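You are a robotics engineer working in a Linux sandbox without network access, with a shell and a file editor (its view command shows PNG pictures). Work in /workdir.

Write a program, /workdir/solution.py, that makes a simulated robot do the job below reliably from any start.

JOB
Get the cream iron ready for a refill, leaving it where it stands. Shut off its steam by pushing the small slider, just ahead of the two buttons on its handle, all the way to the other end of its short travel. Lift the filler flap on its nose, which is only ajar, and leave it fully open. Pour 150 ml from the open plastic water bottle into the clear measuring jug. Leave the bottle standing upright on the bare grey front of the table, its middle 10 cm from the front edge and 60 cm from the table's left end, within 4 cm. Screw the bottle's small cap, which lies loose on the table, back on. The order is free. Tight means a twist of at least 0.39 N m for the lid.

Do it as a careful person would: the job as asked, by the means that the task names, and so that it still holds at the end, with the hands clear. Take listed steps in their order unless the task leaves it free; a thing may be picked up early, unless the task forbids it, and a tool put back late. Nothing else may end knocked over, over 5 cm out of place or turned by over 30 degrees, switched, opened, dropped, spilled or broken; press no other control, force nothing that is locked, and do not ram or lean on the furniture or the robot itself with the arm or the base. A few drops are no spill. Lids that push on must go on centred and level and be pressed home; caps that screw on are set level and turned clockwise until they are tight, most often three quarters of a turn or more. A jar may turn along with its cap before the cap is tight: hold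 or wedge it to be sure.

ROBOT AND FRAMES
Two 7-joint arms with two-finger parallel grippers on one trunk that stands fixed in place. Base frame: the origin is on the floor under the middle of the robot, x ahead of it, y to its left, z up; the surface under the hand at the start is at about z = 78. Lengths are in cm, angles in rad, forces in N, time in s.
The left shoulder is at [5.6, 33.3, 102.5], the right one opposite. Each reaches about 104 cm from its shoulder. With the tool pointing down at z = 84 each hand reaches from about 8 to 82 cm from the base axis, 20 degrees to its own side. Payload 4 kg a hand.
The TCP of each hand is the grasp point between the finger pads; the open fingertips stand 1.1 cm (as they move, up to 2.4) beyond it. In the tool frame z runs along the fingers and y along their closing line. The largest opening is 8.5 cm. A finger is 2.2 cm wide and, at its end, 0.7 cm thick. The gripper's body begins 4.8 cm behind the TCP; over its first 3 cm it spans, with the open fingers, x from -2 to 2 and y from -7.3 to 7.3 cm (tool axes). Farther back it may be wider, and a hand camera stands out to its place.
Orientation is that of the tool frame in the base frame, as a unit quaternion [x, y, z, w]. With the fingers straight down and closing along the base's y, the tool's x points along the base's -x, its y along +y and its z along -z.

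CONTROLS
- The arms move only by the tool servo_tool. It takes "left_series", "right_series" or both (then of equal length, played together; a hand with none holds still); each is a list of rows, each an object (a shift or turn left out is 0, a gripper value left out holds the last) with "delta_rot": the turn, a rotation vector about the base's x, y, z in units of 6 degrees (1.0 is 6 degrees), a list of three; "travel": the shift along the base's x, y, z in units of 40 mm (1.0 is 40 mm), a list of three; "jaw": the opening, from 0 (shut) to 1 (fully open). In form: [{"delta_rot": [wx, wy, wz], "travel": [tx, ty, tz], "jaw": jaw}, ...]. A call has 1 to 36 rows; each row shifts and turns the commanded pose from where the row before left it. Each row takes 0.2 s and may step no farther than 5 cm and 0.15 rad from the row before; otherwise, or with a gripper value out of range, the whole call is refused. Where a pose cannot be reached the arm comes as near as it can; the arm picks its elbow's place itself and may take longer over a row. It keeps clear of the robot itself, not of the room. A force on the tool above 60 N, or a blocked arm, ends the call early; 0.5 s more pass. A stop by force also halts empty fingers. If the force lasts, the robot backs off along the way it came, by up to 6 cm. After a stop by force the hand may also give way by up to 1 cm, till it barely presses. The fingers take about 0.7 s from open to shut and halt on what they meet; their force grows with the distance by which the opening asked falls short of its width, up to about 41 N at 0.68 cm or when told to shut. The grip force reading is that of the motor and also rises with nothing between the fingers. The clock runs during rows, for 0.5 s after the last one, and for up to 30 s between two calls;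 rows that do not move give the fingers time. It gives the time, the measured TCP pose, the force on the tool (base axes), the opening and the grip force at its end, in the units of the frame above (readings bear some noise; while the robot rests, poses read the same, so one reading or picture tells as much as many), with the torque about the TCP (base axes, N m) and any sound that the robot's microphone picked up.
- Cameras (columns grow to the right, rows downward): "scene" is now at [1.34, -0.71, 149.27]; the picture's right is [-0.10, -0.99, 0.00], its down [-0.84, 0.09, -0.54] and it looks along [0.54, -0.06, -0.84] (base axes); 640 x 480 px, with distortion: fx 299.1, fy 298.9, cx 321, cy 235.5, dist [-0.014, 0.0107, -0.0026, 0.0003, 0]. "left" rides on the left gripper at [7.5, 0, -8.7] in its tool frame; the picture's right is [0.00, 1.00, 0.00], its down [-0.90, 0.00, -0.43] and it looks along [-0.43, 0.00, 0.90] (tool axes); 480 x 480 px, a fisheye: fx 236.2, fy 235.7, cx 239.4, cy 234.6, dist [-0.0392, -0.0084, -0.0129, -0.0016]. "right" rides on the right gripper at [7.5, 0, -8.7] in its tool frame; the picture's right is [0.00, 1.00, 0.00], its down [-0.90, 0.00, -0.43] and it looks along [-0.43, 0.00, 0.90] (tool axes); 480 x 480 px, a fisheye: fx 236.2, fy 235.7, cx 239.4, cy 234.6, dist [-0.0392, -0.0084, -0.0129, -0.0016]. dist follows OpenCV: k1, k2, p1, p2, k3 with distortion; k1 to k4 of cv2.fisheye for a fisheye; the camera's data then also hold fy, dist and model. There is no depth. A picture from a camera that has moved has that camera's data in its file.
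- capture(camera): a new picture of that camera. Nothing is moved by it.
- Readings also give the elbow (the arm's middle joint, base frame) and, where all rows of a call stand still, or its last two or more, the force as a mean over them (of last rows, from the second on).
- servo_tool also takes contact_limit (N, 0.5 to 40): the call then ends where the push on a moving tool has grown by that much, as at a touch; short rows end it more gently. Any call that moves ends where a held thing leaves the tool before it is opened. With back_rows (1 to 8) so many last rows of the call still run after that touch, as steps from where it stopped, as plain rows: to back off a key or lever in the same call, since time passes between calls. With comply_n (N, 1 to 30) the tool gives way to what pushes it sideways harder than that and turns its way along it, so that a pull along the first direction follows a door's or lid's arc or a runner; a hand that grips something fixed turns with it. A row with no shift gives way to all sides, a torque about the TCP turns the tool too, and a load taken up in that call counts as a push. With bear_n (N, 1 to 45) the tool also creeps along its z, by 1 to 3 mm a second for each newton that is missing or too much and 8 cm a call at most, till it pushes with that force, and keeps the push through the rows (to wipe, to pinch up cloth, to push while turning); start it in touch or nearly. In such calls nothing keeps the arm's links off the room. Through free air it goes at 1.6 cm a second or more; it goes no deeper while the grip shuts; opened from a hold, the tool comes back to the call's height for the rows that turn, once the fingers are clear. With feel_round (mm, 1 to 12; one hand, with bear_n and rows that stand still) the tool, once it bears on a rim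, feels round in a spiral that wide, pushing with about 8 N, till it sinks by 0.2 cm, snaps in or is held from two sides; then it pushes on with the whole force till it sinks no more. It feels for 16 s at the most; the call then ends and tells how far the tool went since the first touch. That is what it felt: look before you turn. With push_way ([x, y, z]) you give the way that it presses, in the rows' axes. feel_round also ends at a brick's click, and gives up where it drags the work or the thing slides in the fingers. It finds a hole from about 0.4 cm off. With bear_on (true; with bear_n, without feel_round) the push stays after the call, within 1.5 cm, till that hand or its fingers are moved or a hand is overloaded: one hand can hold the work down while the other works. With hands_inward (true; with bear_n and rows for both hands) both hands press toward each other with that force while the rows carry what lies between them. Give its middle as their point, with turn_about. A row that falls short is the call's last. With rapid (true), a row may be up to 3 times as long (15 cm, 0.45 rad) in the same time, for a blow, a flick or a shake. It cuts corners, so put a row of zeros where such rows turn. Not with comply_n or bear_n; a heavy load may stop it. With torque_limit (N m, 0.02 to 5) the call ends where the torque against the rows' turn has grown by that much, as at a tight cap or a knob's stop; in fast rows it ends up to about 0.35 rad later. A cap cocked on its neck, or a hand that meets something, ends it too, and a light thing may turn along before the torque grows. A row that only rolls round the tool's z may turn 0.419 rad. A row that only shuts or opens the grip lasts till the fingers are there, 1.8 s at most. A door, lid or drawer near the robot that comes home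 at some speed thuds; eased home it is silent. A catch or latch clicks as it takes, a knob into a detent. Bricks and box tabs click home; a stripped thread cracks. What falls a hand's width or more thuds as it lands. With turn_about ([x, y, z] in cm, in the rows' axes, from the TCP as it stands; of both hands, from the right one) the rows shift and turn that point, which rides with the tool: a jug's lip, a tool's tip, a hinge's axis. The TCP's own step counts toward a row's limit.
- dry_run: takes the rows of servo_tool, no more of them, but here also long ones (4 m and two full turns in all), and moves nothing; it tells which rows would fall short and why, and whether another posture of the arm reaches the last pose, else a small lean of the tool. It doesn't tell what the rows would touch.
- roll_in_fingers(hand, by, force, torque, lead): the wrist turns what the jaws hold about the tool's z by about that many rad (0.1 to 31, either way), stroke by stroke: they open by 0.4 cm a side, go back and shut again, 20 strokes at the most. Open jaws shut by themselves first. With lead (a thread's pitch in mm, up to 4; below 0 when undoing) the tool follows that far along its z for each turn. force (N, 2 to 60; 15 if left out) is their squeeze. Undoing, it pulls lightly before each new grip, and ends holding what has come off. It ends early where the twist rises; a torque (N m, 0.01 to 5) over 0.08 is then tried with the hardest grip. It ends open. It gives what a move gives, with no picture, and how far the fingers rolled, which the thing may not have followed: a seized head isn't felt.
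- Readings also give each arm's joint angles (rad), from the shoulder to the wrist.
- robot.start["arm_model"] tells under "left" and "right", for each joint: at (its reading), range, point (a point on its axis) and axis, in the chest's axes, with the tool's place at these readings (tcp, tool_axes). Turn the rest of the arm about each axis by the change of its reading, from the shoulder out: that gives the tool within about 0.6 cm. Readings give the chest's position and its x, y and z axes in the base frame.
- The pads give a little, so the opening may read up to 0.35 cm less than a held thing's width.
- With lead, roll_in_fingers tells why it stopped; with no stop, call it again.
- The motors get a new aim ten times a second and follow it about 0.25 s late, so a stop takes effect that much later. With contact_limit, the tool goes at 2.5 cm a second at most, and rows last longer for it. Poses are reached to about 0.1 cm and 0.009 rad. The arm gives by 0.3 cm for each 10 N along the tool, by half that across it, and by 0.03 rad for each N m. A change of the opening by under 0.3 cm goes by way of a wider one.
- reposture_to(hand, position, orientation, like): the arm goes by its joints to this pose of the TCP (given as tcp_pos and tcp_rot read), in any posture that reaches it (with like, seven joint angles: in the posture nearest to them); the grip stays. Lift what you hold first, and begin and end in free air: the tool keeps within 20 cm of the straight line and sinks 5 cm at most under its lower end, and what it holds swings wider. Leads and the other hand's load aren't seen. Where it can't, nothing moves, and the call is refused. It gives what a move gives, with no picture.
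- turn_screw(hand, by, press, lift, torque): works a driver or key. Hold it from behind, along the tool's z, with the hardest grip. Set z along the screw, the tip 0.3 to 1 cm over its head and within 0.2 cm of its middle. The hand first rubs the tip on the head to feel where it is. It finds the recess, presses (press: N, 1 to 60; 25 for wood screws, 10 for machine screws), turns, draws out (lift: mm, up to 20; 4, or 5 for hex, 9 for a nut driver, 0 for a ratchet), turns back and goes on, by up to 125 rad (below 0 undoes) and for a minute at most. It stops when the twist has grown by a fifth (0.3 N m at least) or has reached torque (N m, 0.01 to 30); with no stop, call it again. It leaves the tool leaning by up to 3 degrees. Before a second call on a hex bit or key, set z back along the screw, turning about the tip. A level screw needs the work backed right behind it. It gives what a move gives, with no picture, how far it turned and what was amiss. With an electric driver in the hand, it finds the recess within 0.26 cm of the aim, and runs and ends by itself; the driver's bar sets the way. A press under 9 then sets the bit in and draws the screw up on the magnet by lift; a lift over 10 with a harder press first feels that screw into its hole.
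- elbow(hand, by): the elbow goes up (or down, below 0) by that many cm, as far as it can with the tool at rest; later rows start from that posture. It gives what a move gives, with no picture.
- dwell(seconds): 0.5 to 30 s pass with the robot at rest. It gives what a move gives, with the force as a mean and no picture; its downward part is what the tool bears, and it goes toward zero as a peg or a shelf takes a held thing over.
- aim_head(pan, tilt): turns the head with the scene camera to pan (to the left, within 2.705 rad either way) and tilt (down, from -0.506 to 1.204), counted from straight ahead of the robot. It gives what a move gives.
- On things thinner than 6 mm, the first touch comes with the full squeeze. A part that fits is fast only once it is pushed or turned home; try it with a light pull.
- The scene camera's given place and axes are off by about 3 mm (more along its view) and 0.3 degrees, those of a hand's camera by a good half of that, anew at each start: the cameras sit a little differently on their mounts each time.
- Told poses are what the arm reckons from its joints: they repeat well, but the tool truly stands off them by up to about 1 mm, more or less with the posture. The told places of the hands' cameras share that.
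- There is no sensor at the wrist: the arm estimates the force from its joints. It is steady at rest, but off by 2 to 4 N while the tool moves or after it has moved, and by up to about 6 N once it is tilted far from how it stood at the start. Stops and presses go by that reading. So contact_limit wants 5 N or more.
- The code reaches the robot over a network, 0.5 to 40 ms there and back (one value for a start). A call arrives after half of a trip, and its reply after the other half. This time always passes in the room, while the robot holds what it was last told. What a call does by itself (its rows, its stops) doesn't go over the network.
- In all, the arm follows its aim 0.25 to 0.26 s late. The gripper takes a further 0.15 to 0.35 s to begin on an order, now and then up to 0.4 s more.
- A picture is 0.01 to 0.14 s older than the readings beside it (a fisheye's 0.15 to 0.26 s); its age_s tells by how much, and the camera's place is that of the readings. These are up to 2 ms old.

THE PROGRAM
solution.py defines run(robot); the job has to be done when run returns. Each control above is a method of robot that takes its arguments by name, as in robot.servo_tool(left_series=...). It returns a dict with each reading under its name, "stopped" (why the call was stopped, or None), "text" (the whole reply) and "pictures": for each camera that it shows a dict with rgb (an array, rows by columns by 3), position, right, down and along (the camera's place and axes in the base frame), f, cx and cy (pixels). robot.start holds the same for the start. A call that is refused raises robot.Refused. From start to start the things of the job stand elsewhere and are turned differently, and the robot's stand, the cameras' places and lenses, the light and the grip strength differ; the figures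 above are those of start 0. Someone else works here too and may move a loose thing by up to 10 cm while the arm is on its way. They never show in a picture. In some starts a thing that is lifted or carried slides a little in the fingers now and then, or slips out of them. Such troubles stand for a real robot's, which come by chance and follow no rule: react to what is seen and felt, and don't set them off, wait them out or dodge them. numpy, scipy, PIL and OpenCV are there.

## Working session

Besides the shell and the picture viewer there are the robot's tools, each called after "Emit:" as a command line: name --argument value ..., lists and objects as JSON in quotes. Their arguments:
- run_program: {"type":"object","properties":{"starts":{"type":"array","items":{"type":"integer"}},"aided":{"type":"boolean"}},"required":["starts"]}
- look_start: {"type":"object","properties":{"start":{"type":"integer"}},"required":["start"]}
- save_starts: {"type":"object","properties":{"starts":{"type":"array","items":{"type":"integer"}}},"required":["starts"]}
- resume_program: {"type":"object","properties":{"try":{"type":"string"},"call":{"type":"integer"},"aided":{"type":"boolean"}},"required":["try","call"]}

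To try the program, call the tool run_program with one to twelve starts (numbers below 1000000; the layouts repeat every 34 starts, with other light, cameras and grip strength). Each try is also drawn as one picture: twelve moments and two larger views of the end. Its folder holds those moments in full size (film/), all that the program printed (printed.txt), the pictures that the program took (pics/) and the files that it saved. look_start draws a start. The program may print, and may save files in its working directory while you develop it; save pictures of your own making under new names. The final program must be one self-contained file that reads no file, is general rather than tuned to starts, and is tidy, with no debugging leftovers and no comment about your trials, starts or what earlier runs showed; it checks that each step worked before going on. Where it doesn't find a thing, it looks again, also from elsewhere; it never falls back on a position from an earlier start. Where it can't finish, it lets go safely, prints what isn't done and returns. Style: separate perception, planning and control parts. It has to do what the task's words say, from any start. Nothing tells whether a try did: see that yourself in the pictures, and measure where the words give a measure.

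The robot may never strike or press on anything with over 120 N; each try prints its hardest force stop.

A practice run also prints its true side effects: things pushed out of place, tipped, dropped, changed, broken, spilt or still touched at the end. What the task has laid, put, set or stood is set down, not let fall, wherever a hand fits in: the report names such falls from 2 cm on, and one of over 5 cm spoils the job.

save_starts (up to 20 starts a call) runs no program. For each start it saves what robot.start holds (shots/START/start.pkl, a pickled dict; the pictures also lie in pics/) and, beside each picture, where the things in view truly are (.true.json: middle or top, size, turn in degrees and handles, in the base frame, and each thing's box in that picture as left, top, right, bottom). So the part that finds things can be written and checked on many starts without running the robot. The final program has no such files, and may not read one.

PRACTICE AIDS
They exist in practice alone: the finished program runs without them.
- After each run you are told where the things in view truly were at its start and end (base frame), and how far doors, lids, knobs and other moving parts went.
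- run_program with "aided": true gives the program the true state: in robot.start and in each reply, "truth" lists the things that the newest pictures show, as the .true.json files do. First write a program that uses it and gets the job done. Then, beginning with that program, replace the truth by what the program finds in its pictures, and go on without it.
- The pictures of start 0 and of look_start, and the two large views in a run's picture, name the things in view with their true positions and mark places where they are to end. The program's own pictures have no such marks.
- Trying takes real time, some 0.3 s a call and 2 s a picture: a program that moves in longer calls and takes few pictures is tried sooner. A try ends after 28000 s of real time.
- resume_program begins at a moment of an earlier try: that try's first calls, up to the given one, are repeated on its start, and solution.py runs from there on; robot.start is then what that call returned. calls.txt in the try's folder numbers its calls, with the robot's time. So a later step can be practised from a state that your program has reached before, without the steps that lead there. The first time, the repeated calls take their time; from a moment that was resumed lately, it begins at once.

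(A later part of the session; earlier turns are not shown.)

```bash
cd /workdir && cat src/c_plan.py src/e_control.py
```

```text
# ======================================================================================
# Planning: arm model, obstacles, and a search over families of routes
# ======================================================================================

class ArmModel:
    """Kinematics of one arm, for many postures at once."""

    TURN_WEIGHT = 30.0

    def __init__(self, hand, model, chest_pos, chest_axes):
        self.hand = hand
        self.zero = np.array(model["at"])
        self.low, self.high = np.array(model["range"]).T
        self.points = np.array(model["point"]) @ chest_axes + chest_pos
        self.axes = unit(np.array(model["axis"]) @ chest_axes)
        self.tcp = np.array(model["tcp"]) @ chest_axes + chest_pos
        self.tool = Rotation.from_matrix((np.array(model["tool_axes"]) @ chest_axes).T).as_matrix()
        self.skew = np.cross(np.eye(3), self.axes[:, None, :])
        self.shoulder = self.points[1]

    def forward(self, postures):
        """TCP place, tool frame, and each joint's place and axis."""
        angle = (postures - self.zero)[..., None, None]
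        turns = np.eye(3) + np.sin(angle) * self.skew + (1 - np.cos(angle)) * (self.skew @ self.skew)
        rot, place = turns[:, 0], np.tile(self.points[0], (len(postures), 1))
        places, axes = [place], [rot @ self.axes[0]]
        for i in range(1, 7):
            place = place + rot @ (self.points[i] - self.points[i - 1])
            places.append(place)
            axes.append(rot @ self.axes[i])
            rot = rot @ turns[:, i]
        tcp = place + rot @ (self.tcp - self.points[6])
        return tcp, rot @ self.tool, np.stack(places, axis=1), np.stack(axes, axis=1)

    def solve(self, pos, rot, postures, rounds):
        """Least joint motion toward the poses, as the servo does it; tells which got there."""
        for _ in range(rounds):
            tcp, tool, places, axes = self.forward(postures)
            error = np.hstack([pos - tcp, self.TURN_WEIGHT * turn_between(tool, rot)])
            rates = np.concatenate([np.cross(axes, tcp[:, None] - places), self.TURN_WEIGHT * axes], axis=2)
            gram = np.swapaxes(rates, 1, 2) @ rates + np.eye(6)
            step = (rates @ np.linalg.solve(gram, error[..., None]))[..., 0]
            step *= np.minimum(1.0, 0.5 / (np.abs(step).max(axis=1) + 1e-9))[:, None]
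            postures = np.clip(postures + step, self.low, self.high)
        return postures, norm(error) < 0.5

    def strain(self, postures):
        """Cost of being near a joint's end or near full stretch."""
        margin = np.minimum(postures - self.low, self.high - postures)
        margin[:, 3] = np.minimum(margin[:, 3] + 0.1, postures[:, 3] - 0.15)
        cost = (np.maximum(0.0, 0.35 - margin) ** 2).sum(axis=1) * 100
        return np.where(margin.min(axis=1) < 0.06, np.inf, cost)

    def spheres(self, postures, opening=8.5, load=None):
        """Centres and radii of spheres that cover the arm, then the hand, then its load."""
        tcp, tool, places, _ = self.forward(postures)
        links = np.einsum("sj,njk->nsk", LINK_SPHERES[:, :3], places[:, [1, 3, 5]])
        side = opening / 2
        fingers = [(0, s * y, z, r) for s in (-1, 1) for y, z, r in
                   ((side + 0.3, 0.6, 1.3), (side + 1.0, -2.0, 1.7), (3.0 + side / 2, -5.5, 2.3))]
        carried = np.vstack([WRIST_SPHERES, fingers] + ([] if load is None else [load]))
        centres = tcp[:, None] + carried[:, :3] @ np.swapaxes(tool, 1, 2)
        return np.concatenate([links, centres], axis=1), np.r_[LINK_SPHERES[:, 3], carried[:, 3]]


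# Weights of shoulder, elbow and wrist, and a radius.
LINK_SPHERES = np.array([(1 - t, t, 0, 5.5) for t in (0.35, 0.55, 0.75)] + [(0, 1, 0, 7.5)]
                        + [(0, 1 - t, t, 5.0) for t in (0.25, 0.5, 0.75)] + [(0, 0, 1, 6.8)])
# Tool frame: x, y, z and a radius. The last two are the palm and the hand camera.
WRIST_SPHERES = np.array([(0, 0, -24, 4.6), (0, 0, -18, 4.6), (5.5, -2.5, -16, 3.0), (5.5, 2.5, -16, 3.0),
                          (0, 0, -13, 4.2), (0, 0, -8.5, 3.8), (8.2, 0, -10.2, 2.8)])
FIRST_HAND_SPHERE = len(LINK_SPHERES) + len(WRIST_SPHERES) - 2


def cylinder(centre, radius, top):
    def distance(points):
        out = norm(points[..., :2] - centre[:2]) - radius
        above = points[..., 2] - top
        return np.hypot(np.maximum(out, 0), np.maximum(above, 0)) + np.minimum(np.maximum(out, above), 0)
    return distance


def box(origin, heading, low, high):
    frame = rotation(heading * UP)

    def distance(points):
        local = (points - origin) @ frame
        out = np.maximum(np.array(low) - local, local - np.array(high))
        return norm(np.maximum(out, 0)) + np.minimum(out.max(axis=-1), 0)
    return distance


def balls(centres, radii):
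    def distance(points):
        squared = (points ** 2).sum(-1)[..., None] - 2 * points @ centres.T + (centres ** 2).sum(-1)
        return (np.sqrt(np.maximum(squared, 0)) - radii).min(axis=-1)
    return distance


@dataclass
class Leg:
    """One straight piece of a route, given by the pose at its end."""
    pos: np.ndarray
    rot: np.ndarray
    near: tuple = ()          # things that the hand and its load are meant to come close to
    opening: float = 8.5
    load: np.ndarray = None   # spheres in the tool frame


@dataclass
class Plan:
    hand: str
    choice: np.ndarray
    posture: np.ndarray
    legs: list
    cost: float


class Planner:
    """Finds, for one arm among named obstacles, routes and ways between postures."""

    LEAST_GAP, GOOD_GAP = 0.8, 5.0
    FAILED = 1e4

    def __init__(self, arm, obstacles, posture, rng):
        self.arm, self.obstacles, self.posture, self.rng = arm, obstacles, posture, rng

    def gaps(self, postures, near=(), opening=8.5, load=None):
        centres, radii = self.arm.spheres(postures, opening, load)
        gaps = np.full(centres.shape[:2], np.inf)
        for name, distance in self.obstacles:
            end = FIRST_HAND_SPHERE if name in near else None
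            gaps[:, :end] = np.minimum(gaps[:, :end], distance(centres[:, :end]) - radii[:end])
        return gaps

    def cost(self, postures, leg):
        gaps = self.gaps(postures, leg.near, leg.opening, leg.load)
        cost = (np.maximum(0.0, self.GOOD_GAP - gaps) ** 2).sum(axis=1) * 0.3 + self.arm.strain(postures)
        return np.where(gaps.min(axis=1) < self.LEAST_GAP, np.inf, cost)

    def trace(self, postures, legs, cost):
        """Adds the cost of following the legs from these postures; a failure costs more the sooner it comes."""
        postures = postures.copy()
        live = np.flatnonzero(np.isfinite(cost))
        for index, (start, leg) in enumerate(zip(legs, legs[1:])):
            if not len(live):
                break
            shift, turn = leg.pos - start.pos, turn_between(start.rot, leg.rot)
            steps = int(max(norm(shift[live]).max() / 4, norm(turn[live]).max() / 0.2)) + 1
            worst = np.zeros(len(cost))
            for share in np.arange(1, steps + 1) / steps:
                moved, reached = self.arm.solve(start.pos[live] + share * shift[live],
                                                rotation(share * turn[live]) @ start.rot[live], postures[live], 3)
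                here = np.where(reached, self.cost(moved, leg), np.inf)
                passed = np.isfinite(here)
                cost[live] += np.where(passed, 0.5 * norm(moved - postures[live]), self.FAILED * (len(legs) - index))
                postures[live] = moved
                live = live[passed]
                worst[live] = np.maximum(worst[live], here[passed])
                if not len(live):
                    break
            cost += worst
        return cost

    def search(self, family, ranges, from_here=False, count=800, rounds=3):
        """The best route of a family, or None.

        `family` turns columns of choices, drawn from `ranges`, into legs and a cost of its own.
        The first leg is where the route begins: the present pose, or else any posture for it.
        Each round varies the best routes so far, until `rounds` rounds have had a clear one.
        """
        low, high = np.array(ranges, float).T
        choices, postures, costs = np.empty((0, len(low))), np.empty((0, 7)), np.empty(0)
        good_rounds = 0
        for _ in range(rounds + 5):
            new = self.rng.uniform(low, high, (count, len(low)))
            seeds = self.rng.uniform([-2, -0.5, -2, 0.6, -3, -2, -3], [2, 1.6, 2, 2.4, 3, 2, 3], (count, 7))
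            if len(costs):
                bred = count * 3 // 4
                parents = self.rng.integers(len(costs), size=bred)
                spread = self.rng.choice([0.015, 0.06], (bred, 1)) * self.rng.normal(size=(bred, len(low)))
                varied = np.clip(choices[parents] + spread * (high - low), low, high)
                new[:bred] = np.where(self.rng.random(varied.shape) < 0.25, new[:bred], varied)
                seeds[:bred] = postures[parents] + 0.25 * self.rng.normal(size=(bred, 7))
            legs, cost = self._routes(family, new)
            if from_here:
                seeds = np.tile(self.posture, (count, 1))
            else:
                seeds, reached = self.arm.solve(legs[0].pos, legs[0].rot, seeds, 20)
                cost += np.where(reached, self.cost(seeds, legs[0]), np.inf) + 0.5 * norm(seeds - self.posture)
            costs = np.r_[costs, self.trace(seeds, legs, cost)]
            best = np.argsort(costs)[:min(40, np.isfinite(costs).sum())]
            choices, postures, costs = np.vstack([choices, new])[best], np.vstack([postures, seeds])[best], costs[best]
            good_rounds += bool(len(costs) and costs[0] < self.FAILED)
            if good_rounds >= rounds:
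                break
        if not good_rounds:
            return None
        legs = [Leg(leg.pos[0], leg.rot[0], leg.near, leg.opening, leg.load)
                for leg in self._routes(family, choices[:1])[0]]
        return Plan(self.arm.hand, choices[0], postures[0], legs, costs[0])

    @staticmethod
    def _routes(family, choices):
        legs, cost = family(*choices.T)
        count = len(choices)
        legs = [Leg(np.broadcast_to(leg.pos, (count, 3)), np.broadcast_to(leg.rot, (count, 3, 3)),
                    leg.near, leg.opening, leg.load) for leg in legs]
        return legs, np.zeros(count) + cost

    def way_to(self, goal, opening=8.5):
        """Postures to pass on a clear way to `goal` by the joints, or None."""
        ends = np.array([self.posture, goal])
        end_gaps = np.minimum(self.gaps(ends, opening=opening).min(axis=1) - 0.3, self.GOOD_GAP)
        shares = np.linspace(0, 1, 15)[:, None]
        for spread in (0.3, 0.6, 1.0, 1.4):
            vias = ends[0] + self.rng.uniform(0, 1, (300, 1, 1)) * np.array([[0.5], [0.5]]) * (goal - ends[0])
            vias[:, 1] += 0.5 * (goal - ends[0])
            vias += spread * (self.rng.normal(size=(300, 1, 7)) * 0.7 + self.rng.normal(size=(300, 2, 7)) * 0.4)
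            vias[0] = ends[0] + np.array([[1 / 3], [2 / 3]]) * (goal - ends[0])
            vias = np.clip(vias, self.arm.low + 0.2, self.arm.high - 0.2)
            stops = np.concatenate([np.tile(ends[0], (300, 1, 1)), vias, np.tile(goal, (300, 1, 1))], axis=1)
            passed = (stops[:, :-1, None] + shares * np.diff(stops, axis=1)[:, :, None]).reshape(-1, 7)
            wanted = np.minimum.reduce([end_gaps[0] + 6 * norm(passed - ends[0]), end_gaps[1] + 6 * norm(passed - goal),
                                        np.full(len(passed), self.GOOD_GAP)])
            clear = (self.gaps(passed, opening=opening).min(axis=1) >= wanted).reshape(300, -1).all(axis=1)
            if clear[0]:
                return [goal]
            if clear.any():
                lengths = np.where(clear, norm(np.diff(stops, axis=1)).sum(axis=1), np.inf)
                return list(stops[np.argmin(lengths), 1:])
        return None


# ======================================================================================
# Control: moves, grips and pictures
# ======================================================================================

class Controller:
    """The robot's calls, with its newest readings."""

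    ROW_TIME, MOST_ROWS = 0.2, 36

    def __init__(self, robot):
        self.robot = robot
        self.readings = dict(robot.start)
        chest = np.array(self.readings["chest position"]), np.array(self.readings["chest axes"])
        self.arms = {hand: ArmModel(hand, robot.start["arm_model"][hand], *chest) for hand in HANDS}

    def call(self, name, **arguments):
        reply = getattr(self.robot, name)(**arguments)
        self.readings.update(reply)
        return reply

    def pose(self, hand):
        return (np.array(self.readings[hand + "_tcp_pos"]),
                Rotation.from_quat(self.readings[hand + "_tcp_rot"]).as_matrix())

    def posture(self, hand):
        return np.array(self.readings[hand + "_joint angles"])

    def opening(self, hand):
        return self.readings[hand + "_grip_width"]

    def force(self, hand):
        return np.array(self.readings[hand + "_ft_force"])

    def play(self, hand, poses, **options):
        """Steps through the poses, from the first one; tells why it was stopped, if it was."""
        rows = [{"travel": ((pos - last_pos) / 4).tolist(), "delta_rot": (turn_between(last_rot, rot) / deg(6)).tolist()}
                for (last_pos, last_rot), (pos, rot) in zip(poses, poses[1:])]
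        for first in range(0, len(rows), self.MOST_ROWS):
            stopped = self.call("servo_tool", **{hand + "_series": rows[first:first + self.MOST_ROWS]}, **options)["stopped"]
            if stopped:
                return stopped
        return None

    def glide(self, hand, pos, rot=None, speed=15.0, turn_speed=0.5, **options):
        """A straight move that starts and ends gently; tells why it was stopped, if it was."""
        start_pos, start_rot = self.pose(hand)
        shift = pos - start_pos
        turn = np.zeros(3) if rot is None else turn_between(start_rot, rot)
        rows = int(max(norm(shift) / speed, norm(turn) / turn_speed) * np.pi / 2 / self.ROW_TIME) + 2
        shares = 0.5 - 0.5 * np.cos(np.linspace(0, np.pi, rows + 1))
        return self.play(hand, [(start_pos + s * shift, rotation(s * turn) @ start_rot) for s in shares], **options)

    def move(self, hand, pos, rot=None, **options):
        """A glide that has to arrive."""
        stopped = self.glide(hand, pos, rot, **options)
        now_pos, now_rot = self.pose(hand)
        if stopped or norm(now_pos - pos) > 1.0 or (rot is not None and norm(turn_between(now_rot, rot)) > 0.06):
            raise StepFailed(f"the {hand} hand did not arrive ({stopped or 'out of reach'})")

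    def creep(self, hand, shift, limit, speed=1.0):
        """Goes slowly until the hand meets something; tells whether it did."""
        pos, rot = self.pose(hand)
        rows = int(norm(shift) / speed / self.ROW_TIME) + 1
        return self.play(hand, [(pos + s * shift, rot) for s in np.linspace(0, 1, rows + 1)], contact_limit=limit) is not None

    def swing(self, hand, postures):
        """Goes by the joints through the postures, in pieces short enough to stay on that way."""
        for goal in postures:
            start = self.posture(hand)
            pieces = int(np.abs((goal - start) * [1, 1, 1, 1, 0.6, 0.6, 0.3]).max() / 0.8) + 1
            for share in np.arange(1, pieces + 1) / pieces:
                posture = start + share * (goal - start)
                pos, rot = self.arms[hand].forward(posture[None])[:2]
                try:
                    stopped = self.call("reposture_to", hand=hand, position=pos[0].tolist(), like=posture.tolist(),
                                        orientation=Rotation.from_matrix(rot[0]).as_quat().tolist())["stopped"]
                except self.robot.Refused as refusal:
                    raise StepFailed(f"the {hand} arm cannot change its posture ({refusal})") from None
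                if stopped:
                    raise StepFailed(f"the {hand} arm was stopped ({stopped})")

    def set_jaw(self, hand, opening):
        self.call("servo_tool", **{hand + "_series": [{"jaw": float(np.clip(opening / 8.5, 0, 1))}]})
        return self.opening(hand)

    def wait(self, seconds):
        self.call("dwell", seconds=seconds)
```

```bash
cd /workdir && cat exp/hard.py exp/e4.py exp/e5.py exp/e6.py exp/cam.py
```

```text
import pickle, time
np.set_printoptions(precision=2, suppress=True, linewidth=160)
class X:
    def __init__(s,robot,bottle,jug,jyaw,cap,slider,front=22,left=60):
        s.c=Controller(robot); s.rng=np.random.default_rng(0); s.bottle=bottle; s.jug=jug; s.jyaw=jyaw; s.cap=cap; s.slider=slider; s.front=front; s.left=left; s.iyaw=deg(25.6)
    def planner(s,h,skip=()):
        O=[('table',box(np.zeros(3),0,(s.front,-200,0),(300,200,78))),('wall',box(np.zeros(3),0,(-300,s.left+16,0),(300,300,300))),
           ('wall',box(np.zeros(3),0,(s.front+88,-300,0),(300,300,300))),('robot',cylinder(vec(-5,0,0),6,170)),('robot',balls(vec(-2,0,150)[None],12)),
           ('robot',box(np.zeros(3),0,(-30,-100,0),(30,100,75))),
           ('jug',cylinder(s.jug,6.5,92.5)),('handle',cylinder(s.jug+8.5*bearing(s.jyaw),2.5,92)),('cap',cylinder(s.cap,1.6,79.3)),
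           ('iron',box(flat(s.slider),s.iyaw,(-20.5,-6.4,0),(9,6.4,92.5))),('cord',cylinder(s.slider-15*bearing(s.iyaw)+vec(0,-3,0),5,96))]
        if s.bottle is not None: O+=[('bottle',cylinder(s.bottle,3.2,92)),('bottle',cylinder(s.bottle,2,99.5))]
        o=s.c.arms[OTHER[h]]; c,r=o.spheres(s.c.posture(OTHER[h])[None],s.c.opening(OTHER[h]))
        O+=[('robot',balls(c[0],r+1)),('robot',cylinder(o.shoulder,7,110))]
        O+=[('robot',cylinder(s.c.arms[h].shoulder,5.5,92))]
        return Planner(s.c.arms[h],[x for x in O if x[0] not in skip],s.c.posture(h),s.rng)
    def begin(s,plan):
        t=time.process_time(); w=s.planner(plan.hand).way_to(plan.posture,s.c.opening(plan.hand)); 
        print('way',None if w is None else len(w),round(time.process_time()-t,1),plan.hand,plan.choice,plan.cost)
        s.c.swing(plan.hand,w); print('posture off',s.c.posture(plan.hand)-plan.posture)
    def park(s,h):
        sg=1 if h=='left' else -1
        p=s.planner(h).search(lambda a:([Leg(vec(38,sg*42,122),tool_frame(a,deg(70)))],0),[(-0.1,0.1)],count=200); s.begin(p)
    def snap(s,cam,name):
        p=s.c.call('capture',camera=cam)['pictures'][cam]
        pickle.dump({'pic':p,'st':{k:v for k,v in s.c.readings.items() if k not in('pictures','arm_model')}},open(f'{name}.pkl','wb'))
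    def say(s,h,t=''):
        r=s.c.readings; print(t,r['clock'],s.c.pose(h)[0],'F',s.c.force(h),'M',r[h+'_moment'],'w',s.c.opening(h),r[h+'_gripper_force'],r['stopped'])
CAMP=vec(7.5,0,-8.7); LOOK=unit(vec(-0.43,0,0.9))
def truth(c,name):
    for t in c.readings.get('truth',[]):
        if t['name']==name: return t
def from_truth(robot):
    T={t['name']:t for t in robot.start['truth']}
    top=np.array(T['bare front of the table']['top']); jy=deg(T['measuring jug']['yaw'])
    fz=lambda n: flat(np.array(T[n]['centre']))+78*UP
    off=top-vec(37,-6,78)
    return X(robot,fz('water bottle'),fz('measuring jug')-1.5*bearing(jy),jy,vec(34,22,78)+off,vec(75.1,2.02,91.5)+off,22+off[0],60+off[1])
def run(robot):
    jy=deg(-120); J=vec(35.6,-22.8,78)-2*bearing(jy); B=vec(48.9,26.8,78); G=vec(32,0,78)
    x=X(robot,B,J,jy,vec(34,22,78),vec(75.1,2,91.5)); c=x.c
    x.park('right')
    P=deg(8); H=10.0
    ax=tool_frame(0,P).T@UP
    load=np.array([list(ax*(z-H))+[3.3] for z in(3.3,7,11)])
    def pour_pose(h2,phi,th):
        d=bearing(h2+phi); T=rotation(scaled(th,np.cross(UP,d)))
        lip=J+UP*(14.5+4)-1.5*d
        return lip-apply(T,UP*(21.3-H)+1.1*d), T@tool_frame(h2,P)
    def fam(h1,h2,phi,h3):
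        R1=tool_frame(h1,P); R2=tool_frame(h2,P); R3=tool_frame(h3,P); g=B+UP*H
        p0,Rp0=pour_pose(h2,phi,deg(68)); p1,Rp1=pour_pose(h2,phi,deg(89))
        low=flat(p0)+UP*(78+H+2.5); kw=dict(near=('bottle','table'),load=load,opening=6.4)
        return [Leg(g-11*R1[...,2],R1),Leg(g,R1,('bottle',)),Leg(g+2.5*UP,R1,**kw),Leg(low,R2,**kw),Leg(p0,Rp0,**kw),Leg(p1,Rp1,**kw),Leg(p0,Rp0,**kw),Leg(low,R2,**kw),
                Leg(G+UP*(H+2.5),R3,**kw),Leg(G+UP*H,R3,**kw),Leg(G+UP*H-11*R3[...,2],R3,('bottle',))], 20*np.cos(phi)**2
    t=time.process_time()
    pl=x.planner('left').search(fam,[(-np.pi,1),(-np.pi,0.5),(-2,2),(-np.pi,0.5)]); print('plan',time.process_time()-t)
    x.begin(pl); L=pl.legs; h='left'; h1,h2,phi,h3=pl.choice
    x.snap(h,'g0')
    c.move(h,L[1].pos,L[1].rot,speed=6); x.snap(h,'g1'); c.set_jaw(h,0); x.say(h,'grip'); x.snap(h,'g2'); x.bottle=None
    c.move(h,L[2].pos,speed=4); x.say(h,'lift')
    c.move(h,L[3].pos,L[3].rot,speed=12); x.snap(h,'g3')
    # watcher
    def wf(a,pt,d):
        R=tool_frame(a,pt); return [Leg(J+2*UP-apply(R,scaled(d,LOOK)+CAMP),R)], (pt-deg(15))**2*20+(d-22)*0.5+10*np.maximum(0,np.cos(a-(h2+phi)))
    w=x.planner('right').search(wf,[(-1,3),(0,0.8),(22,30)]); x.begin(w)
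    x.snap('right','w00'); x.snap('scene','s00')
    c.move(h,L[4].pos,L[4].rot,speed=8,turn_speed=0.4); x.say(h,'68')
    for i,th in enumerate([68,72,75,78,80,82,83,84]):
        p,R=pour_pose(h2,phi,deg(th)); c.move(h,p,R,speed=3,turn_speed=0.06); 
        x.snap('right',f'w{th}a'); c.wait(4); x.say(h,f'th {th}'); x.snap('right',f'w{th}b')
        if th in(75,82): x.snap('left',f'l{th}'); x.snap('scene',f's{th}')
    print(c.readings['truth']); print(c.readings['text'][:100])
    c.move(h,L[6].pos,L[6].rot,speed=8,turn_speed=0.4)
    c.move(h,L[7].pos,L[7].rot,speed=8,turn_speed=0.4); x.snap('right','w99'); x.snap('left','l99')
    c.move(h,L[8].pos,L[8].rot,speed=10); print(c.creep(h,-3.5*UP,5)); x.say(h,'down')
    c.set_jaw(h,8.5); c.move(h,L[10].pos,L[10].rot,speed=6); x.snap('left','l100')
def run(robot):
    t0=time.time()
    x=from_truth(robot); c=x.c; S=x.slider; a=bearing(x.iyaw); lat=np.cross(UP,a)
    x.park('right'); x.park('left'); c.call('aim_head',pan=0,tilt=0.95); x.snap('scene','s0'); x.snap('left','pl'); x.snap('right','pr')
    def tr(tag): print(tag,[(truth(c,"iron's "+n) or {}).get('now') for n in('steam slider','filler flap','spray button','steam burst button')],(truth(c,"iron's filler flap") or {}).get('pivot'))
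    # slider
    t=a*np.cos(deg(25))-UP*np.sin(deg(25)); n=np.cross(t,lat); h='right'
    def view(R,d): return S+a*1.5-apply(R,scaled(d,LOOK)+CAMP)
    def fam(pt):
        R=tool_frame(x.iyaw,pt); e=apply(R,vec(-1.1,0,2.4))
        R1=tool_frame(x.iyaw-0.5,pt); R2=tool_frame(x.iyaw+0.5,pt)
        return [Leg(view(R,27),R),Leg(view(R,19),R,('iron',)),Leg(view(R1,19),R1,('iron',)),Leg(view(R2,19),R2,('iron',)),Leg(view(R,19),R,('iron',)),Leg(S-1.2*t+0.3*n-e,R,('iron',),0),Leg(S+0.6*t+0.3*n-e,R,('iron',),0)],100*(pt-deg(50))**2
    p=x.planner(h).search(fam,[(deg(40),deg(60))],count=300); x.begin(p); L=p.legs
    for i in range(4):
        if i: c.move(h,L[i].pos,L[i].rot)
        x.snap(h,f'i{i}')
    c.move(h,L[4].pos,L[4].rot); c.set_jaw(h,0); x.snap(h,'i4')
    c.move(h,L[5].pos+2*UP,speed=6); c.move(h,L[5].pos,speed=2); x.say(h,'pre'); x.snap(h,'i5'); tr('pre')
    for k in range(6):
        c.creep(h,0.3*t,12,1.0); x.say(h,f'push {k}'); x.snap('scene','tmp'); tr('')
    c.move(h,c.pose(h)[0]-0.5*t+3*UP,speed=4); c.set_jaw(h,8.5); c.move(h,L[4].pos,L[4].rot); x.snap(h,'i6'); tr('after'); c.move(h,L[0].pos,L[0].rot)
    print('real',time.time()-t0)
    # flap
    h='left'; H=S+2.0*a-1.4*UP
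    def at(r,al): return H+r*(a*np.cos(deg(al))+UP*np.sin(deg(al)))
    way=[(8.4,-44),(6.16,-42),(5.2,-28),(4.6,-10),(4.5,10),(4.5,30),(4.5,40),(4.5,44),(4.5,47),(4.5,50),(4.5,53)]
    def fam(pt,dh):
        R=tool_frame(x.iyaw-np.pi/2+dh,pt,deg(25)); e=apply(R,vec(1.1,0.7,1.4))
        return [Leg(at(*way[0])-e+10*lat+2*UP,R,(),0)]+[Leg(at(*w)-e,R,('iron',),0) for w in way],100*(pt-deg(10))**2+100*dh**2
    p=x.planner(h).search(fam,[(deg(5),deg(20)),(-0.2,0.2)],count=300); x.begin(p); L=p.legs
    x.snap(h,'f0'); c.set_jaw(h,0)
    for i,l in enumerate(L[1:]):
        c.move(h,l.pos,l.rot,speed=6 if i==0 else 3); x.say(h,f'flap {way[i]}')
        x.snap('right' if i!=1 else 'left',f'f{i+1}'); tr('')
    c.move(h,c.pose(h)[0]+1.5*a-1.5*UP,speed=3); c.move(h,c.pose(h)[0]+10*lat,speed=8); c.set_jaw(h,8.5); x.snap(h,'f20'); x.snap('right','f21'); x.snap('scene','f22'); tr('end')
    x.park('left'); print('real',time.time()-t0)
    # cap
    h='right'; C=x.cap; B=x.bottle
    def fam(hd,hd2):
        R=tool_frame(hd,np.pi/2); R2=tool_frame(hd2,np.pi/2)
        return [Leg(C+10*UP,R),Leg(C+2.45*UP,R,('cap','table'),3.2),Leg(C+10*UP,R,('cap','table'),3.2),Leg(B+8*unit(C-B)+27*UP,R2,('cap',),3.2),Leg(B+27*UP,R2,('cap','bottle'),3.2),Leg(B+23*UP,R2,('bottle',),3.2)],0
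    p=x.planner(h).search(fam,[(-np.pi,np.pi)]*2,count=300); x.begin(p); L=p.legs
    x.snap(h,'c0'); c.set_jaw(h,5); c.move(h,L[1].pos+1.0*UP,speed=6); x.snap(h,'c1')
    print(c.creep(h,-2*UP,6)); x.say(h,'touch')
    c.move(h,L[1].pos,speed=2); c.set_jaw(h,0); x.say(h,'grip cap'); x.snap(h,'c2')
    c.move(h,L[2].pos); c.move(h,L[3].pos,L[3].rot); c.move(h,L[4].pos); x.snap(h,'c3'); print(truth(c,'lid'))
    P=deg(8)
    def fam(hd):
        R=tool_frame(hd,P); return [Leg(B+10*UP-11*R[...,2],R),Leg(B+10*UP,R,('bottle',))],0
    p=x.planner('left').search(fam,[(-np.pi,1)],count=300); x.begin(p); M=p.legs; x.snap('left','h0')
    c.move('left',M[1].pos,speed=6); x.snap('left','h1'); c.set_jaw('left',0); x.say('left','hold'); x.snap('left','h2'); x.snap(h,'c4'); print(truth(c,'water bottle'))
    c.move(h,B+24.5*UP,speed=3); x.snap('left','h3'); x.snap(h,'c5'); print(truth(c,'lid'))
    print(c.creep(h,-3*UP,6)); x.say(h,'on neck'); x.snap('left','h4'); print(truth(c,'lid'))
    for k in range(3):
        r=c.call('roll_in_fingers',hand=h,by=6.0,force=20,torque=0.55,lead=2.7)
        print([l for l in r['text'].split('\n') if not l.startswith(('left_','right_','chest','head'))]); x.say(h,'roll'); x.snap('left',f'h5{k}'); print(truth(c,'lid'),truth(c,'water bottle'))
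        if 'twist' in r['text'] or r['stopped']: break
    c.move(h,c.pose(h)[0]+6*UP); x.snap('left','h6'); x.snap(h,'c6'); c.set_jaw('left',8.5); c.move('left',M[0].pos); x.snap('left','h7'); print('real',time.time()-t0)
def run(robot):
    print([k for k in robot.start])
    def tell(r):
        print([l for l in r['text'].split('\n') if not l.startswith(('left_','right_','chest','head'))], r['right_tcp_pos'], r['right_ft_force'], r['right_moment'], r['right_grip_width'])
        t=robot.capture(camera='left')['truth']; print('   ',[(x['centre'],x['yaw'],x['tilt'],x['foot_top_z']) for x in t if x['name'] in('lid','water bottle')])
    tell(robot.servo_tool(right_series=[{'travel':[0.1/4,0.1/4,-0.4/4]}]))
    tell(robot.servo_tool(right_series=[{}]*3,bear_n=8,feel_round=5))
    r=robot.servo_tool(right_series=[{'delta_rot':[0,0,-2.0]}]*10,bear_n=8,torque_limit=0.3); tell(r)
    for k in range(3):
        r=robot.roll_in_fingers(hand='right',by=8.0,force=20,torque=0.6,lead=2.7); tell(r)
        if r['stopped']: break
    tell(robot.servo_tool(right_series=[{'jaw':0}]))
    for k in range(4): tell(robot.servo_tool(right_series=[{'delta_rot':[0,0,-0.1]}]*2))
    tell(robot.servo_tool(right_series=[{'jaw':0.6}]))
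class Camera:
    def __init__(s,p):
        s.rgb=np.asarray(p['rgb']); s.pos=V(*p['position'])
        s.R=Rot.from_matrix(np.column_stack([p['right'],p['down'],p['along']])).as_matrix()
        s.f=V(p['f'],p.get('fy',p['f'])); s.c=V(p['cx'],p['cy']); s.k=np.array(p['dist'],float); s.fish=p.get('model')=='fisheye'
    def project(s,X):
        Y=(np.asarray(X,float)-s.pos)@s.R; k=s.k
        if s.fish:
            r=np.hypot(Y[...,0],Y[...,1])+1e-9; t=np.arctan2(r,Y[...,2]); t=np.minimum(t,1.25); t2=t*t
            d=t*(1+t2*(k[0]+t2*(k[1]+t2*(k[2]+t2*k[3]))))
            return Y[...,:2]*(d/r)[...,None]*s.f+s.c
        z=np.maximum(Y[...,2],1e-3); x=np.clip(Y[...,0]/z,-2,2); y=np.clip(Y[...,1]/z,-2,2); r2=x*x+y*y
        g=1+r2*(k[0]+r2*(k[1]+r2*k[4]))
        return np.stack([x*g+2*k[2]*x*y+k[3]*(r2+2*x*x),y*g+k[2]*(r2+2*y*y)+2*k[3]*x*y],-1)*s.f+s.c
    def ray(s,uv):
        uv=np.asarray(uv,float); K=np.array([[s.f[0],0,s.c[0]],[0,s.f[1],s.c[1]],[0,0,1]])
        n=(cv2.fisheye.undistortPoints if s.fish else cv2.undistortPoints)(uv.reshape(-1,1,2),K,s.k).reshape(uv.shape)
        d=np.concatenate([n,np.ones(n.shape[:-1]+(1,))],-1)@s.R.T
        return d/np.linalg.norm(d,axis=-1,keepdims=True)
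    def on_plane(s,uv,z):
        d=s.ray(uv); return s.pos+d*((z-s.pos[2])/d[...,2])[...,None]
    def sample(s,X,img=None):
        uv=s.project(X).astype(np.float32)
        return cv2.remap(s.rgb if img is None else img,uv[...,0],uv[...,1],cv2.INTER_LINEAR)
```

```bash
cd /workdir && cat tmp/fake.py tmp/u.py tmp/mont.py exp/base.py; ls runs/*; ls shots/0 shots/0/pics; cat shots/0/pics/000_scene.true.json | head -c 5000
```

```text
import pickle,sys,numpy as np
from scipy.spatial.transform import Rotation
class Fake:
    class Refused(Exception): pass
    def __init__(s,start,ns):
        s.start=pickle.load(open(f'/workdir/shots/{start}/start.pkl','rb')); s.st={k:v for k,v in s.start.items() if k not in('arm_model',)}
        s.ns=ns; s.arms={h:ns['ArmModel'](h,s.start['arm_model'][h],np.array(s.start['chest position']),np.array(s.start['chest axes'])) for h in('left','right')}
        import json; s.start['truth']=json.load(open(f'/workdir/shots/{start}/pics/000_scene.true.json'))['things']; s.st['truth']=[]
    def setq(s,h,q):
        p,R=s.arms[h].forward(q[None])[:2]; s.st[h+'_joint angles']=q.tolist(); s.st[h+'_tcp_pos']=p[0].tolist(); s.st[h+'_tcp_rot']=Rotation.from_matrix(R[0]).as_quat().tolist()
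    def servo_tool(s,**kw):
        for h in('left','right'):
            if h+'_series' not in kw: continue
            q=np.array(s.st[h+'_joint angles'])[None]; p,R=s.arms[h].forward(q)[:2]
            assert len(kw[h+'_series'])<=36
            for r in kw[h+'_series']:
                t=np.array(r.get('travel',[0,0,0]))*4; w=np.array(r.get('delta_rot',[0,0,0]))*np.radians(6)
                assert np.linalg.norm(t)<=5 and np.linalg.norm(w)<=0.15
                p=p+t; R=Rotation.from_rotvec(w).as_matrix()@R
                q,_=s.arms[h].solve(p,R,q,4); s.st['clock']+=0.2
                if 'jaw' in r: s.st[h+'_grip_width']=r['jaw']*8.5
            s.setq(h,q[0])
        return dict(s.st)
    def reposture_to(s,hand,position,orientation,like): s.setq(hand,np.array(like)); return dict(s.st)
    def roll_in_fingers(s,**k): return dict(s.st)
    def dwell(s,seconds): return dict(s.st)
    def aim_head(s,**k): return dict(s.st)
    def capture(s,camera): return {'stopped':None,'pictures':{camera:s.start['pictures'][camera]}}
if __name__=='__main__':
    import os,types; m=types.ModuleType('sol'); sys.modules['sol']=m; ns=m.__dict__
    exec(compile(open('/workdir/solution.py').read(),'solution.py','exec'),ns)
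    os.makedirs('/tmp/fk',exist_ok=True); os.chdir('/tmp/fk'); ns['run'](Fake(int(sys.argv[1]),ns))
exec(open('/workdir/exp/base.py').read()); exec(open('/workdir/exp/kin.py').read()); exec(open('/workdir/exp/cam.py').read())
from PIL import Image
def load(f): return Camera(pickle.load(open(f,'rb'))['pic'])
def rect(cam,o,a,b,ra,rb,k,grid=1,lab=1):
    """picture of plane o+s*a+t*b ; s right, t up"""
    s=np.arange(ra[0],ra[1],1/k); t=np.arange(rb[1],rb[0],-1/k)
    X=o+s[None,:,None]*a+t[:,None,None]*b
    uv=cam.project(X).astype(np.float32)
    im=cv2.remap(cam.rgb,uv[...,0],uv[...,1],cv2.INTER_CUBIC); ov=im.copy()
    if grid:
        for g in np.arange(np.ceil(ra[0]/grid)*grid,ra[1],grid):
            x=int(round((g-ra[0])*k)); cv2.line(ov,(x,0),(x,len(t)),(255,0,0),1)
        for g in np.arange(np.ceil(rb[0]/grid)*grid,rb[1],grid):
            y=int(round((rb[1]-g)*k)); cv2.line(ov,(0,y),(len(s),y),(255,0,0),1)
        im=cv2.addWeighted(im,0.75,ov,0.25,0)
        for g in np.arange(np.ceil(ra[0]/grid/lab)*grid*lab,ra[1],grid*lab): cv2.putText(im,f'{g:g}',(int((g-ra[0])*k)+1,12),0,0.4,(255,255,0),1)
        for g in np.arange(np.ceil(rb[0]/grid/lab)*grid*lab,rb[1],grid*lab): cv2.putText(im,f'{g:g}',(1,int((rb[1]-g)*k)-2),0,0.4,(255,255,0),1)
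    return im
def save(f,rows):
    R=[]
    for r in rows:
        h=max(i.shape[0] for i in r); R.append(np.hstack([np.pad(i,((0,h-i.shape[0]),(0,0),(0,0))) for i in r]))
    w=max(i.shape[1] for i in R); Image.fromarray(np.vstack([np.pad(i,((0,0),(0,w-i.shape[1]),(0,0))) for i in R])).save(f)
import sys,pickle,numpy as np,cv2
from PIL import Image
# usage: mont.py out cols scale file[:x0,y0,x1,y1] ...
out,cols,sc=sys.argv[1],int(sys.argv[2]),int(sys.argv[3])
ims=[]
for a in sys.argv[4:]:
    f,_,c=a.partition(':')
    im=Image.fromarray(pickle.load(open(f,'rb'))['pic']['rgb']) if f.endswith('pkl') else Image.open(f).convert('RGB')
    if c: im=im.crop(tuple(map(int,c.split(','))))
    k=sc/max(im.size); ims.append(im.resize((int(im.size[0]*k),int(im.size[1]*k)),Image.LANCZOS))
h=max(i.size[1] for i in ims)
W=Image.new('RGB',(cols*sc,((len(ims)+cols-1)//cols)*h))
for i,im in enumerate(ims): W.paste(im,((i%cols)*sc,(i//cols)*h))
W.save(out)
import json, pickle, time
import numpy as np, cv2
from scipy.spatial.transform import Rotation as Rot
np.set_printoptions(precision=2, suppress=True, linewidth=160)
def V(*a): return np.array(a, float)
def unit(v): v=np.asarray(v,float); return v/np.linalg.norm(v)
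def rot(axis, ang): return Rot.from_rotvec(unit(axis)*ang).as_matrix()
def tool(heading, pitch, roll=0.0):
    """fingers point to heading (deg), pitch deg below horizontal, camera on top"""
    h,p=np.radians(heading),np.radians(pitch)
    z=V(np.cos(h)*np.cos(p),np.sin(h)*np.cos(p),-np.sin(p))
    x=V(np.cos(h)*np.sin(p),np.sin(h)*np.sin(p),np.cos(p))
    R=np.column_stack([x,np.cross(z,x),z])
    return R@rot([0,0,1],np.radians(roll))
class Bot:
    def __init__(s, robot):
        s.r=robot; s.st=dict(robot.start); s.n=0
    def call(s,name,**kw):
        r=getattr(s.r,name)(**kw); s.st.update(r); return r
    def pose(s,h): return V(*s.st[h+'_tcp_pos']), Rot.from_quat(s.st[h+'_tcp_rot']).as_matrix()
    def follow(s,h,poses,jaw=None,**kw):
        r=None
        for i in range(0,len(poses),36):
            p,R=s.pose(h); rows=[]
            for q,Q in poses[i:i+36]:
                row={'travel':((q-p)/4).tolist(),'delta_rot':(Rot.from_matrix(Q@R.T).as_rotvec()/np.radians(6)).tolist()}
                if jaw is not None: row['jaw']=jaw
                rows.append(row); p,R=q,Q
            r=s.call('servo_tool',**{h+'_series':rows},**kw)
            if r['stopped']: print('STOP',r['stopped']); break
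        return r
    def move(s,h,q=None,Q=None,step=3.0,rstep=0.1,jaw=None,**kw):
        p,R=s.pose(h); q=p if q is None else np.asarray(q,float); Q=R if Q is None else Q
        w=Rot.from_matrix(Q@R.T).as_rotvec()
        n=max(1,int(np.ceil(max(np.linalg.norm(q-p)/step,np.linalg.norm(w)/rstep))))
        r=s.follow(h,[(p+(q-p)*k/n,Rot.from_rotvec(w*k/n).as_matrix()@R) for k in range(1,n+1)],jaw,**kw)
        p,R=s.pose(h); e=np.linalg.norm(p-q); a=np.linalg.norm(Rot.from_matrix(Q@R.T).as_rotvec())
        print(f"{h} at {p} err {e:.2f} {a:.3f} F {s.st[h+'_ft_force']} w {s.st[h+'_grip_width']} q {s.st[h+'_joint angles']}")
        return r
    def jaw(s,h,j): return s.call('servo_tool',**{h+'_series':[{'jaw':j}]})
    def snap(s,cam,name):
        r=s.call('capture',camera=cam); p=r['pictures'][cam]
        pickle.dump({'pic':p,'st':{k:v for k,v in s.st.items() if k not in('pictures','arm_model')}},open(f'{name}.pkl','wb'))
        return p
    def truth(s,name):
        for t in s.st.get('truth',[]):
            if t['name']==name: return t
CAM=V(7.5,0,-8.7); LOOK=unit([-0.43,0,0.9])
def view(target,dist,Q):
    return np.asarray(target,float)-Q@(LOOK*dist+CAM)
runs/003_start0:
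a.pkl
a2.pkl
b.pkl
c.pkl
c2.pkl
calls.txt
d.pkl
e.pkl
e2.pkl
film
film.png
pics
printed.txt
solution.py

runs/004_start3:
b0.pkl
b1.pkl
b2.pkl
calls.txt
film
film.png
i0.pkl
i1.pkl
i2.pkl
i3.pkl
i4.pkl
i5.pkl
j0.pkl
j1.pkl
j2.pkl
j3.pkl
j4.pkl
k0.pkl
k1.pkl
l0.pkl
l1.pkl
pics
printed.txt
solution.py

runs/005_start1:
b0.pkl
b1.pkl
b2.pkl
calls.txt
film
film.png
i0.pkl
i1.pkl
i2.pkl
i3.pkl
j0.pkl
j1.pkl
j2.pkl
j3.pkl
k0.pkl
log.pkl
pics
printed.txt
s0.pkl
s1.pkl
s2.pkl
s3.pkl
s4.pkl
s5.pkl
solution.py

runs/006_start0:
calls.txt
film
film.png
pics
printed.txt
solution.py

runs/007_start0:
calls.txt
film
film.png
g0.pkl
g1.pkl
g2.pkl
g3.pkl
l100.pkl
l75.pkl
l82.pkl
l99.pkl
pics
printed.txt
s00.pkl
s75.pkl
s82.pkl
solution.py
w00.pkl
w68a.pkl
w68b.pkl
w72a.pkl
w72b.pkl
w75a.pkl
w75b.pkl
w78a.pkl
w78b.pkl
w80a.pkl
w80b.pkl
w82a.pkl
w82b.pkl
w83a.pkl
w83b.pkl
w84a.pkl
w84b.pkl
w99.pkl

runs/008_start1:
c0.pkl
c1.pkl
c2.pkl
c3.pkl
c4.pkl
c5.pkl
c6.pkl
calls.txt
f0.pkl
f1.pkl
f10.pkl
f11.pkl
f2.pkl
f20.pkl
f21.pkl
f22.pkl
f3.pkl
f4.pkl
f5.pkl
f6.pkl
f7.pkl
f8.pkl
f9.pkl
film
film.png
h0.pkl
h1.pkl
h2.pkl
h3.pkl
h4.pkl
h50.pkl
h51.pkl
h6.pkl
h7.pkl
i0.pkl
i1.pkl
i2.pkl
i3.pkl
i4.pkl
i5.pkl
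i6.pkl
pics
pl.pkl
pr.pkl
printed.txt
s0.pkl
solution.py
tmp.pkl

runs/008_start4:
c0.pkl
c1.pkl
c2.pkl
c3.pkl
c4.pkl
c5.pkl
c6.pkl
calls.txt
f0.pkl
f1.pkl
f10.pkl
f11.pkl
f2.pkl
f20.pkl
f21.pkl
f22.pkl
f3.pkl
f4.pkl
f5.pkl
f6.pkl
f7.pkl
f8.pkl
f9.pkl
film
film.png
h0.pkl
h1.pkl
h2.pkl
h3.pkl
h4.pkl
h50.pkl
h6.pkl
h7.pkl
i0.pkl
i1.pkl
i2.pkl
i3.pkl
i4.pkl
i5.pkl
i6.pkl
pics
pl.pkl
pr.pkl
printed.txt
s0.pkl
solution.py
tmp.pkl

runs/009_start4:
calls.txt
film
film.png
pics
printed.txt
solution.py
shots/0:
pics
start.pkl

shots/0/pics:
000_left.json
000_left.png
000_left.true.json
000_right.json
000_right.png
000_right.true.json
000_scene.json
000_scene.png
000_scene.true.json
{"time_s": 0.0, "things": [{"name": "iron's filler flap", "centre": [79.1, 3.9, 88.7], "moves": "turns", "axis": [0.43, -0.9, 0.0], "pivot": [76.9, 2.9, 90.1], "now": 20.0, "shut_open": [0.0, 100.0], "box": [274, 130, 286, 138]}, {"name": "water bottle", "centre": [48.9, 26.8, 88.6], "size": [6.4, 6.4, 21.3], "yaw": -151.0, "tilt": 0, "foot_top_z": [78.0, 99.3], "box": [170, 185, 218, 250]}, {"name": "measuring jug", "centre": [35.6, -22.8, 85.2], "size": [17.3, 12.0, 14.5], "yaw": -120.0, "tilt": 0, "foot_top_z": [78.0, 92.5], "handles": [[31.6, -29.8, 86.0]], "box": [366, 214, 438, 282]}, {"name": "bare front of the table", "top": [37.0, -6.0, 78.0], "size": [124.0, 27.0], "yaw": -90.0}, {"name": "lid", "centre": [34.0, 22.0, 78.6], "size": [3.2, 3.2, 1.3], "yaw": -90.0, "tilt": 0, "foot_top_z": [78.0, 79.3], "box": [212, 280, 225, 294]}, {"name": "iron's spray button", "centre": [72.6, -0.3, 91.7], "moves": "slides", "axis": [0.0, 0.0, -1.0], "now": -0.0, "shut_open": [0.0, 0.3], "box": [289, 135, 299, 142]}, {"name": "iron's steam burst button", "centre": [71.8, 1.5, 91.7], "moves": "slides", "axis":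 [0.0, 0.0, -1.0], "now": -0.0, "shut_open": [0.0, 0.3], "box": [283, 136, 293, 145]}, {"name": "iron's heat dial", "centre": [67.7, -1.5, 85.3], "handles": [[67.7, -1.5, 86.0]], "moves": "turns", "axis": [0.0, 0.0, 1.0], "pivot": [67.7, -1.5, 85.2], "now": 0.0, "shut_open": [0.0, 270.0], "box": [292, 160, 305, 174]}, {"name": "steam iron", "centre": [70.0, -0.5, 85.1], "size": [29.4, 12.8, 13.8], "yaw": 26.0, "tilt": 0, "foot_top_z": [78.1, 92.0], "handles": [[65.9, -2.4, 90.5]], "box": [275, 134, 334, 211]}]}
```

View /workdir/start0/pics/000_scene.png

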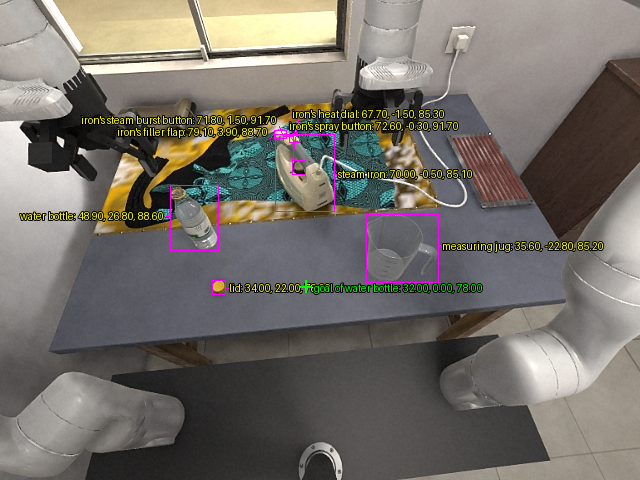

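```bash
cd /workdir && python3 tmp/mont.py tmp/a.png 3 640 runs/008_start1/s0.pkl runs/008_start1/pl.pkl runs/008_start1/pr.pkl runs/008_start4/s0.pkl runs/008_start4/pl.pkl runs/008_start4/pr.pkl; python3 tmp/mont.py tmp/b.png 3 600 runs/007_start0/w00.pkl runs/007_start0/w84b.pkl runs/007_start0/w99.pkl runs/007_start0/g0.pkl runs/007_start0/g2.pkl runs/007_start0/l99.pkl
```

```text
(no output)
```

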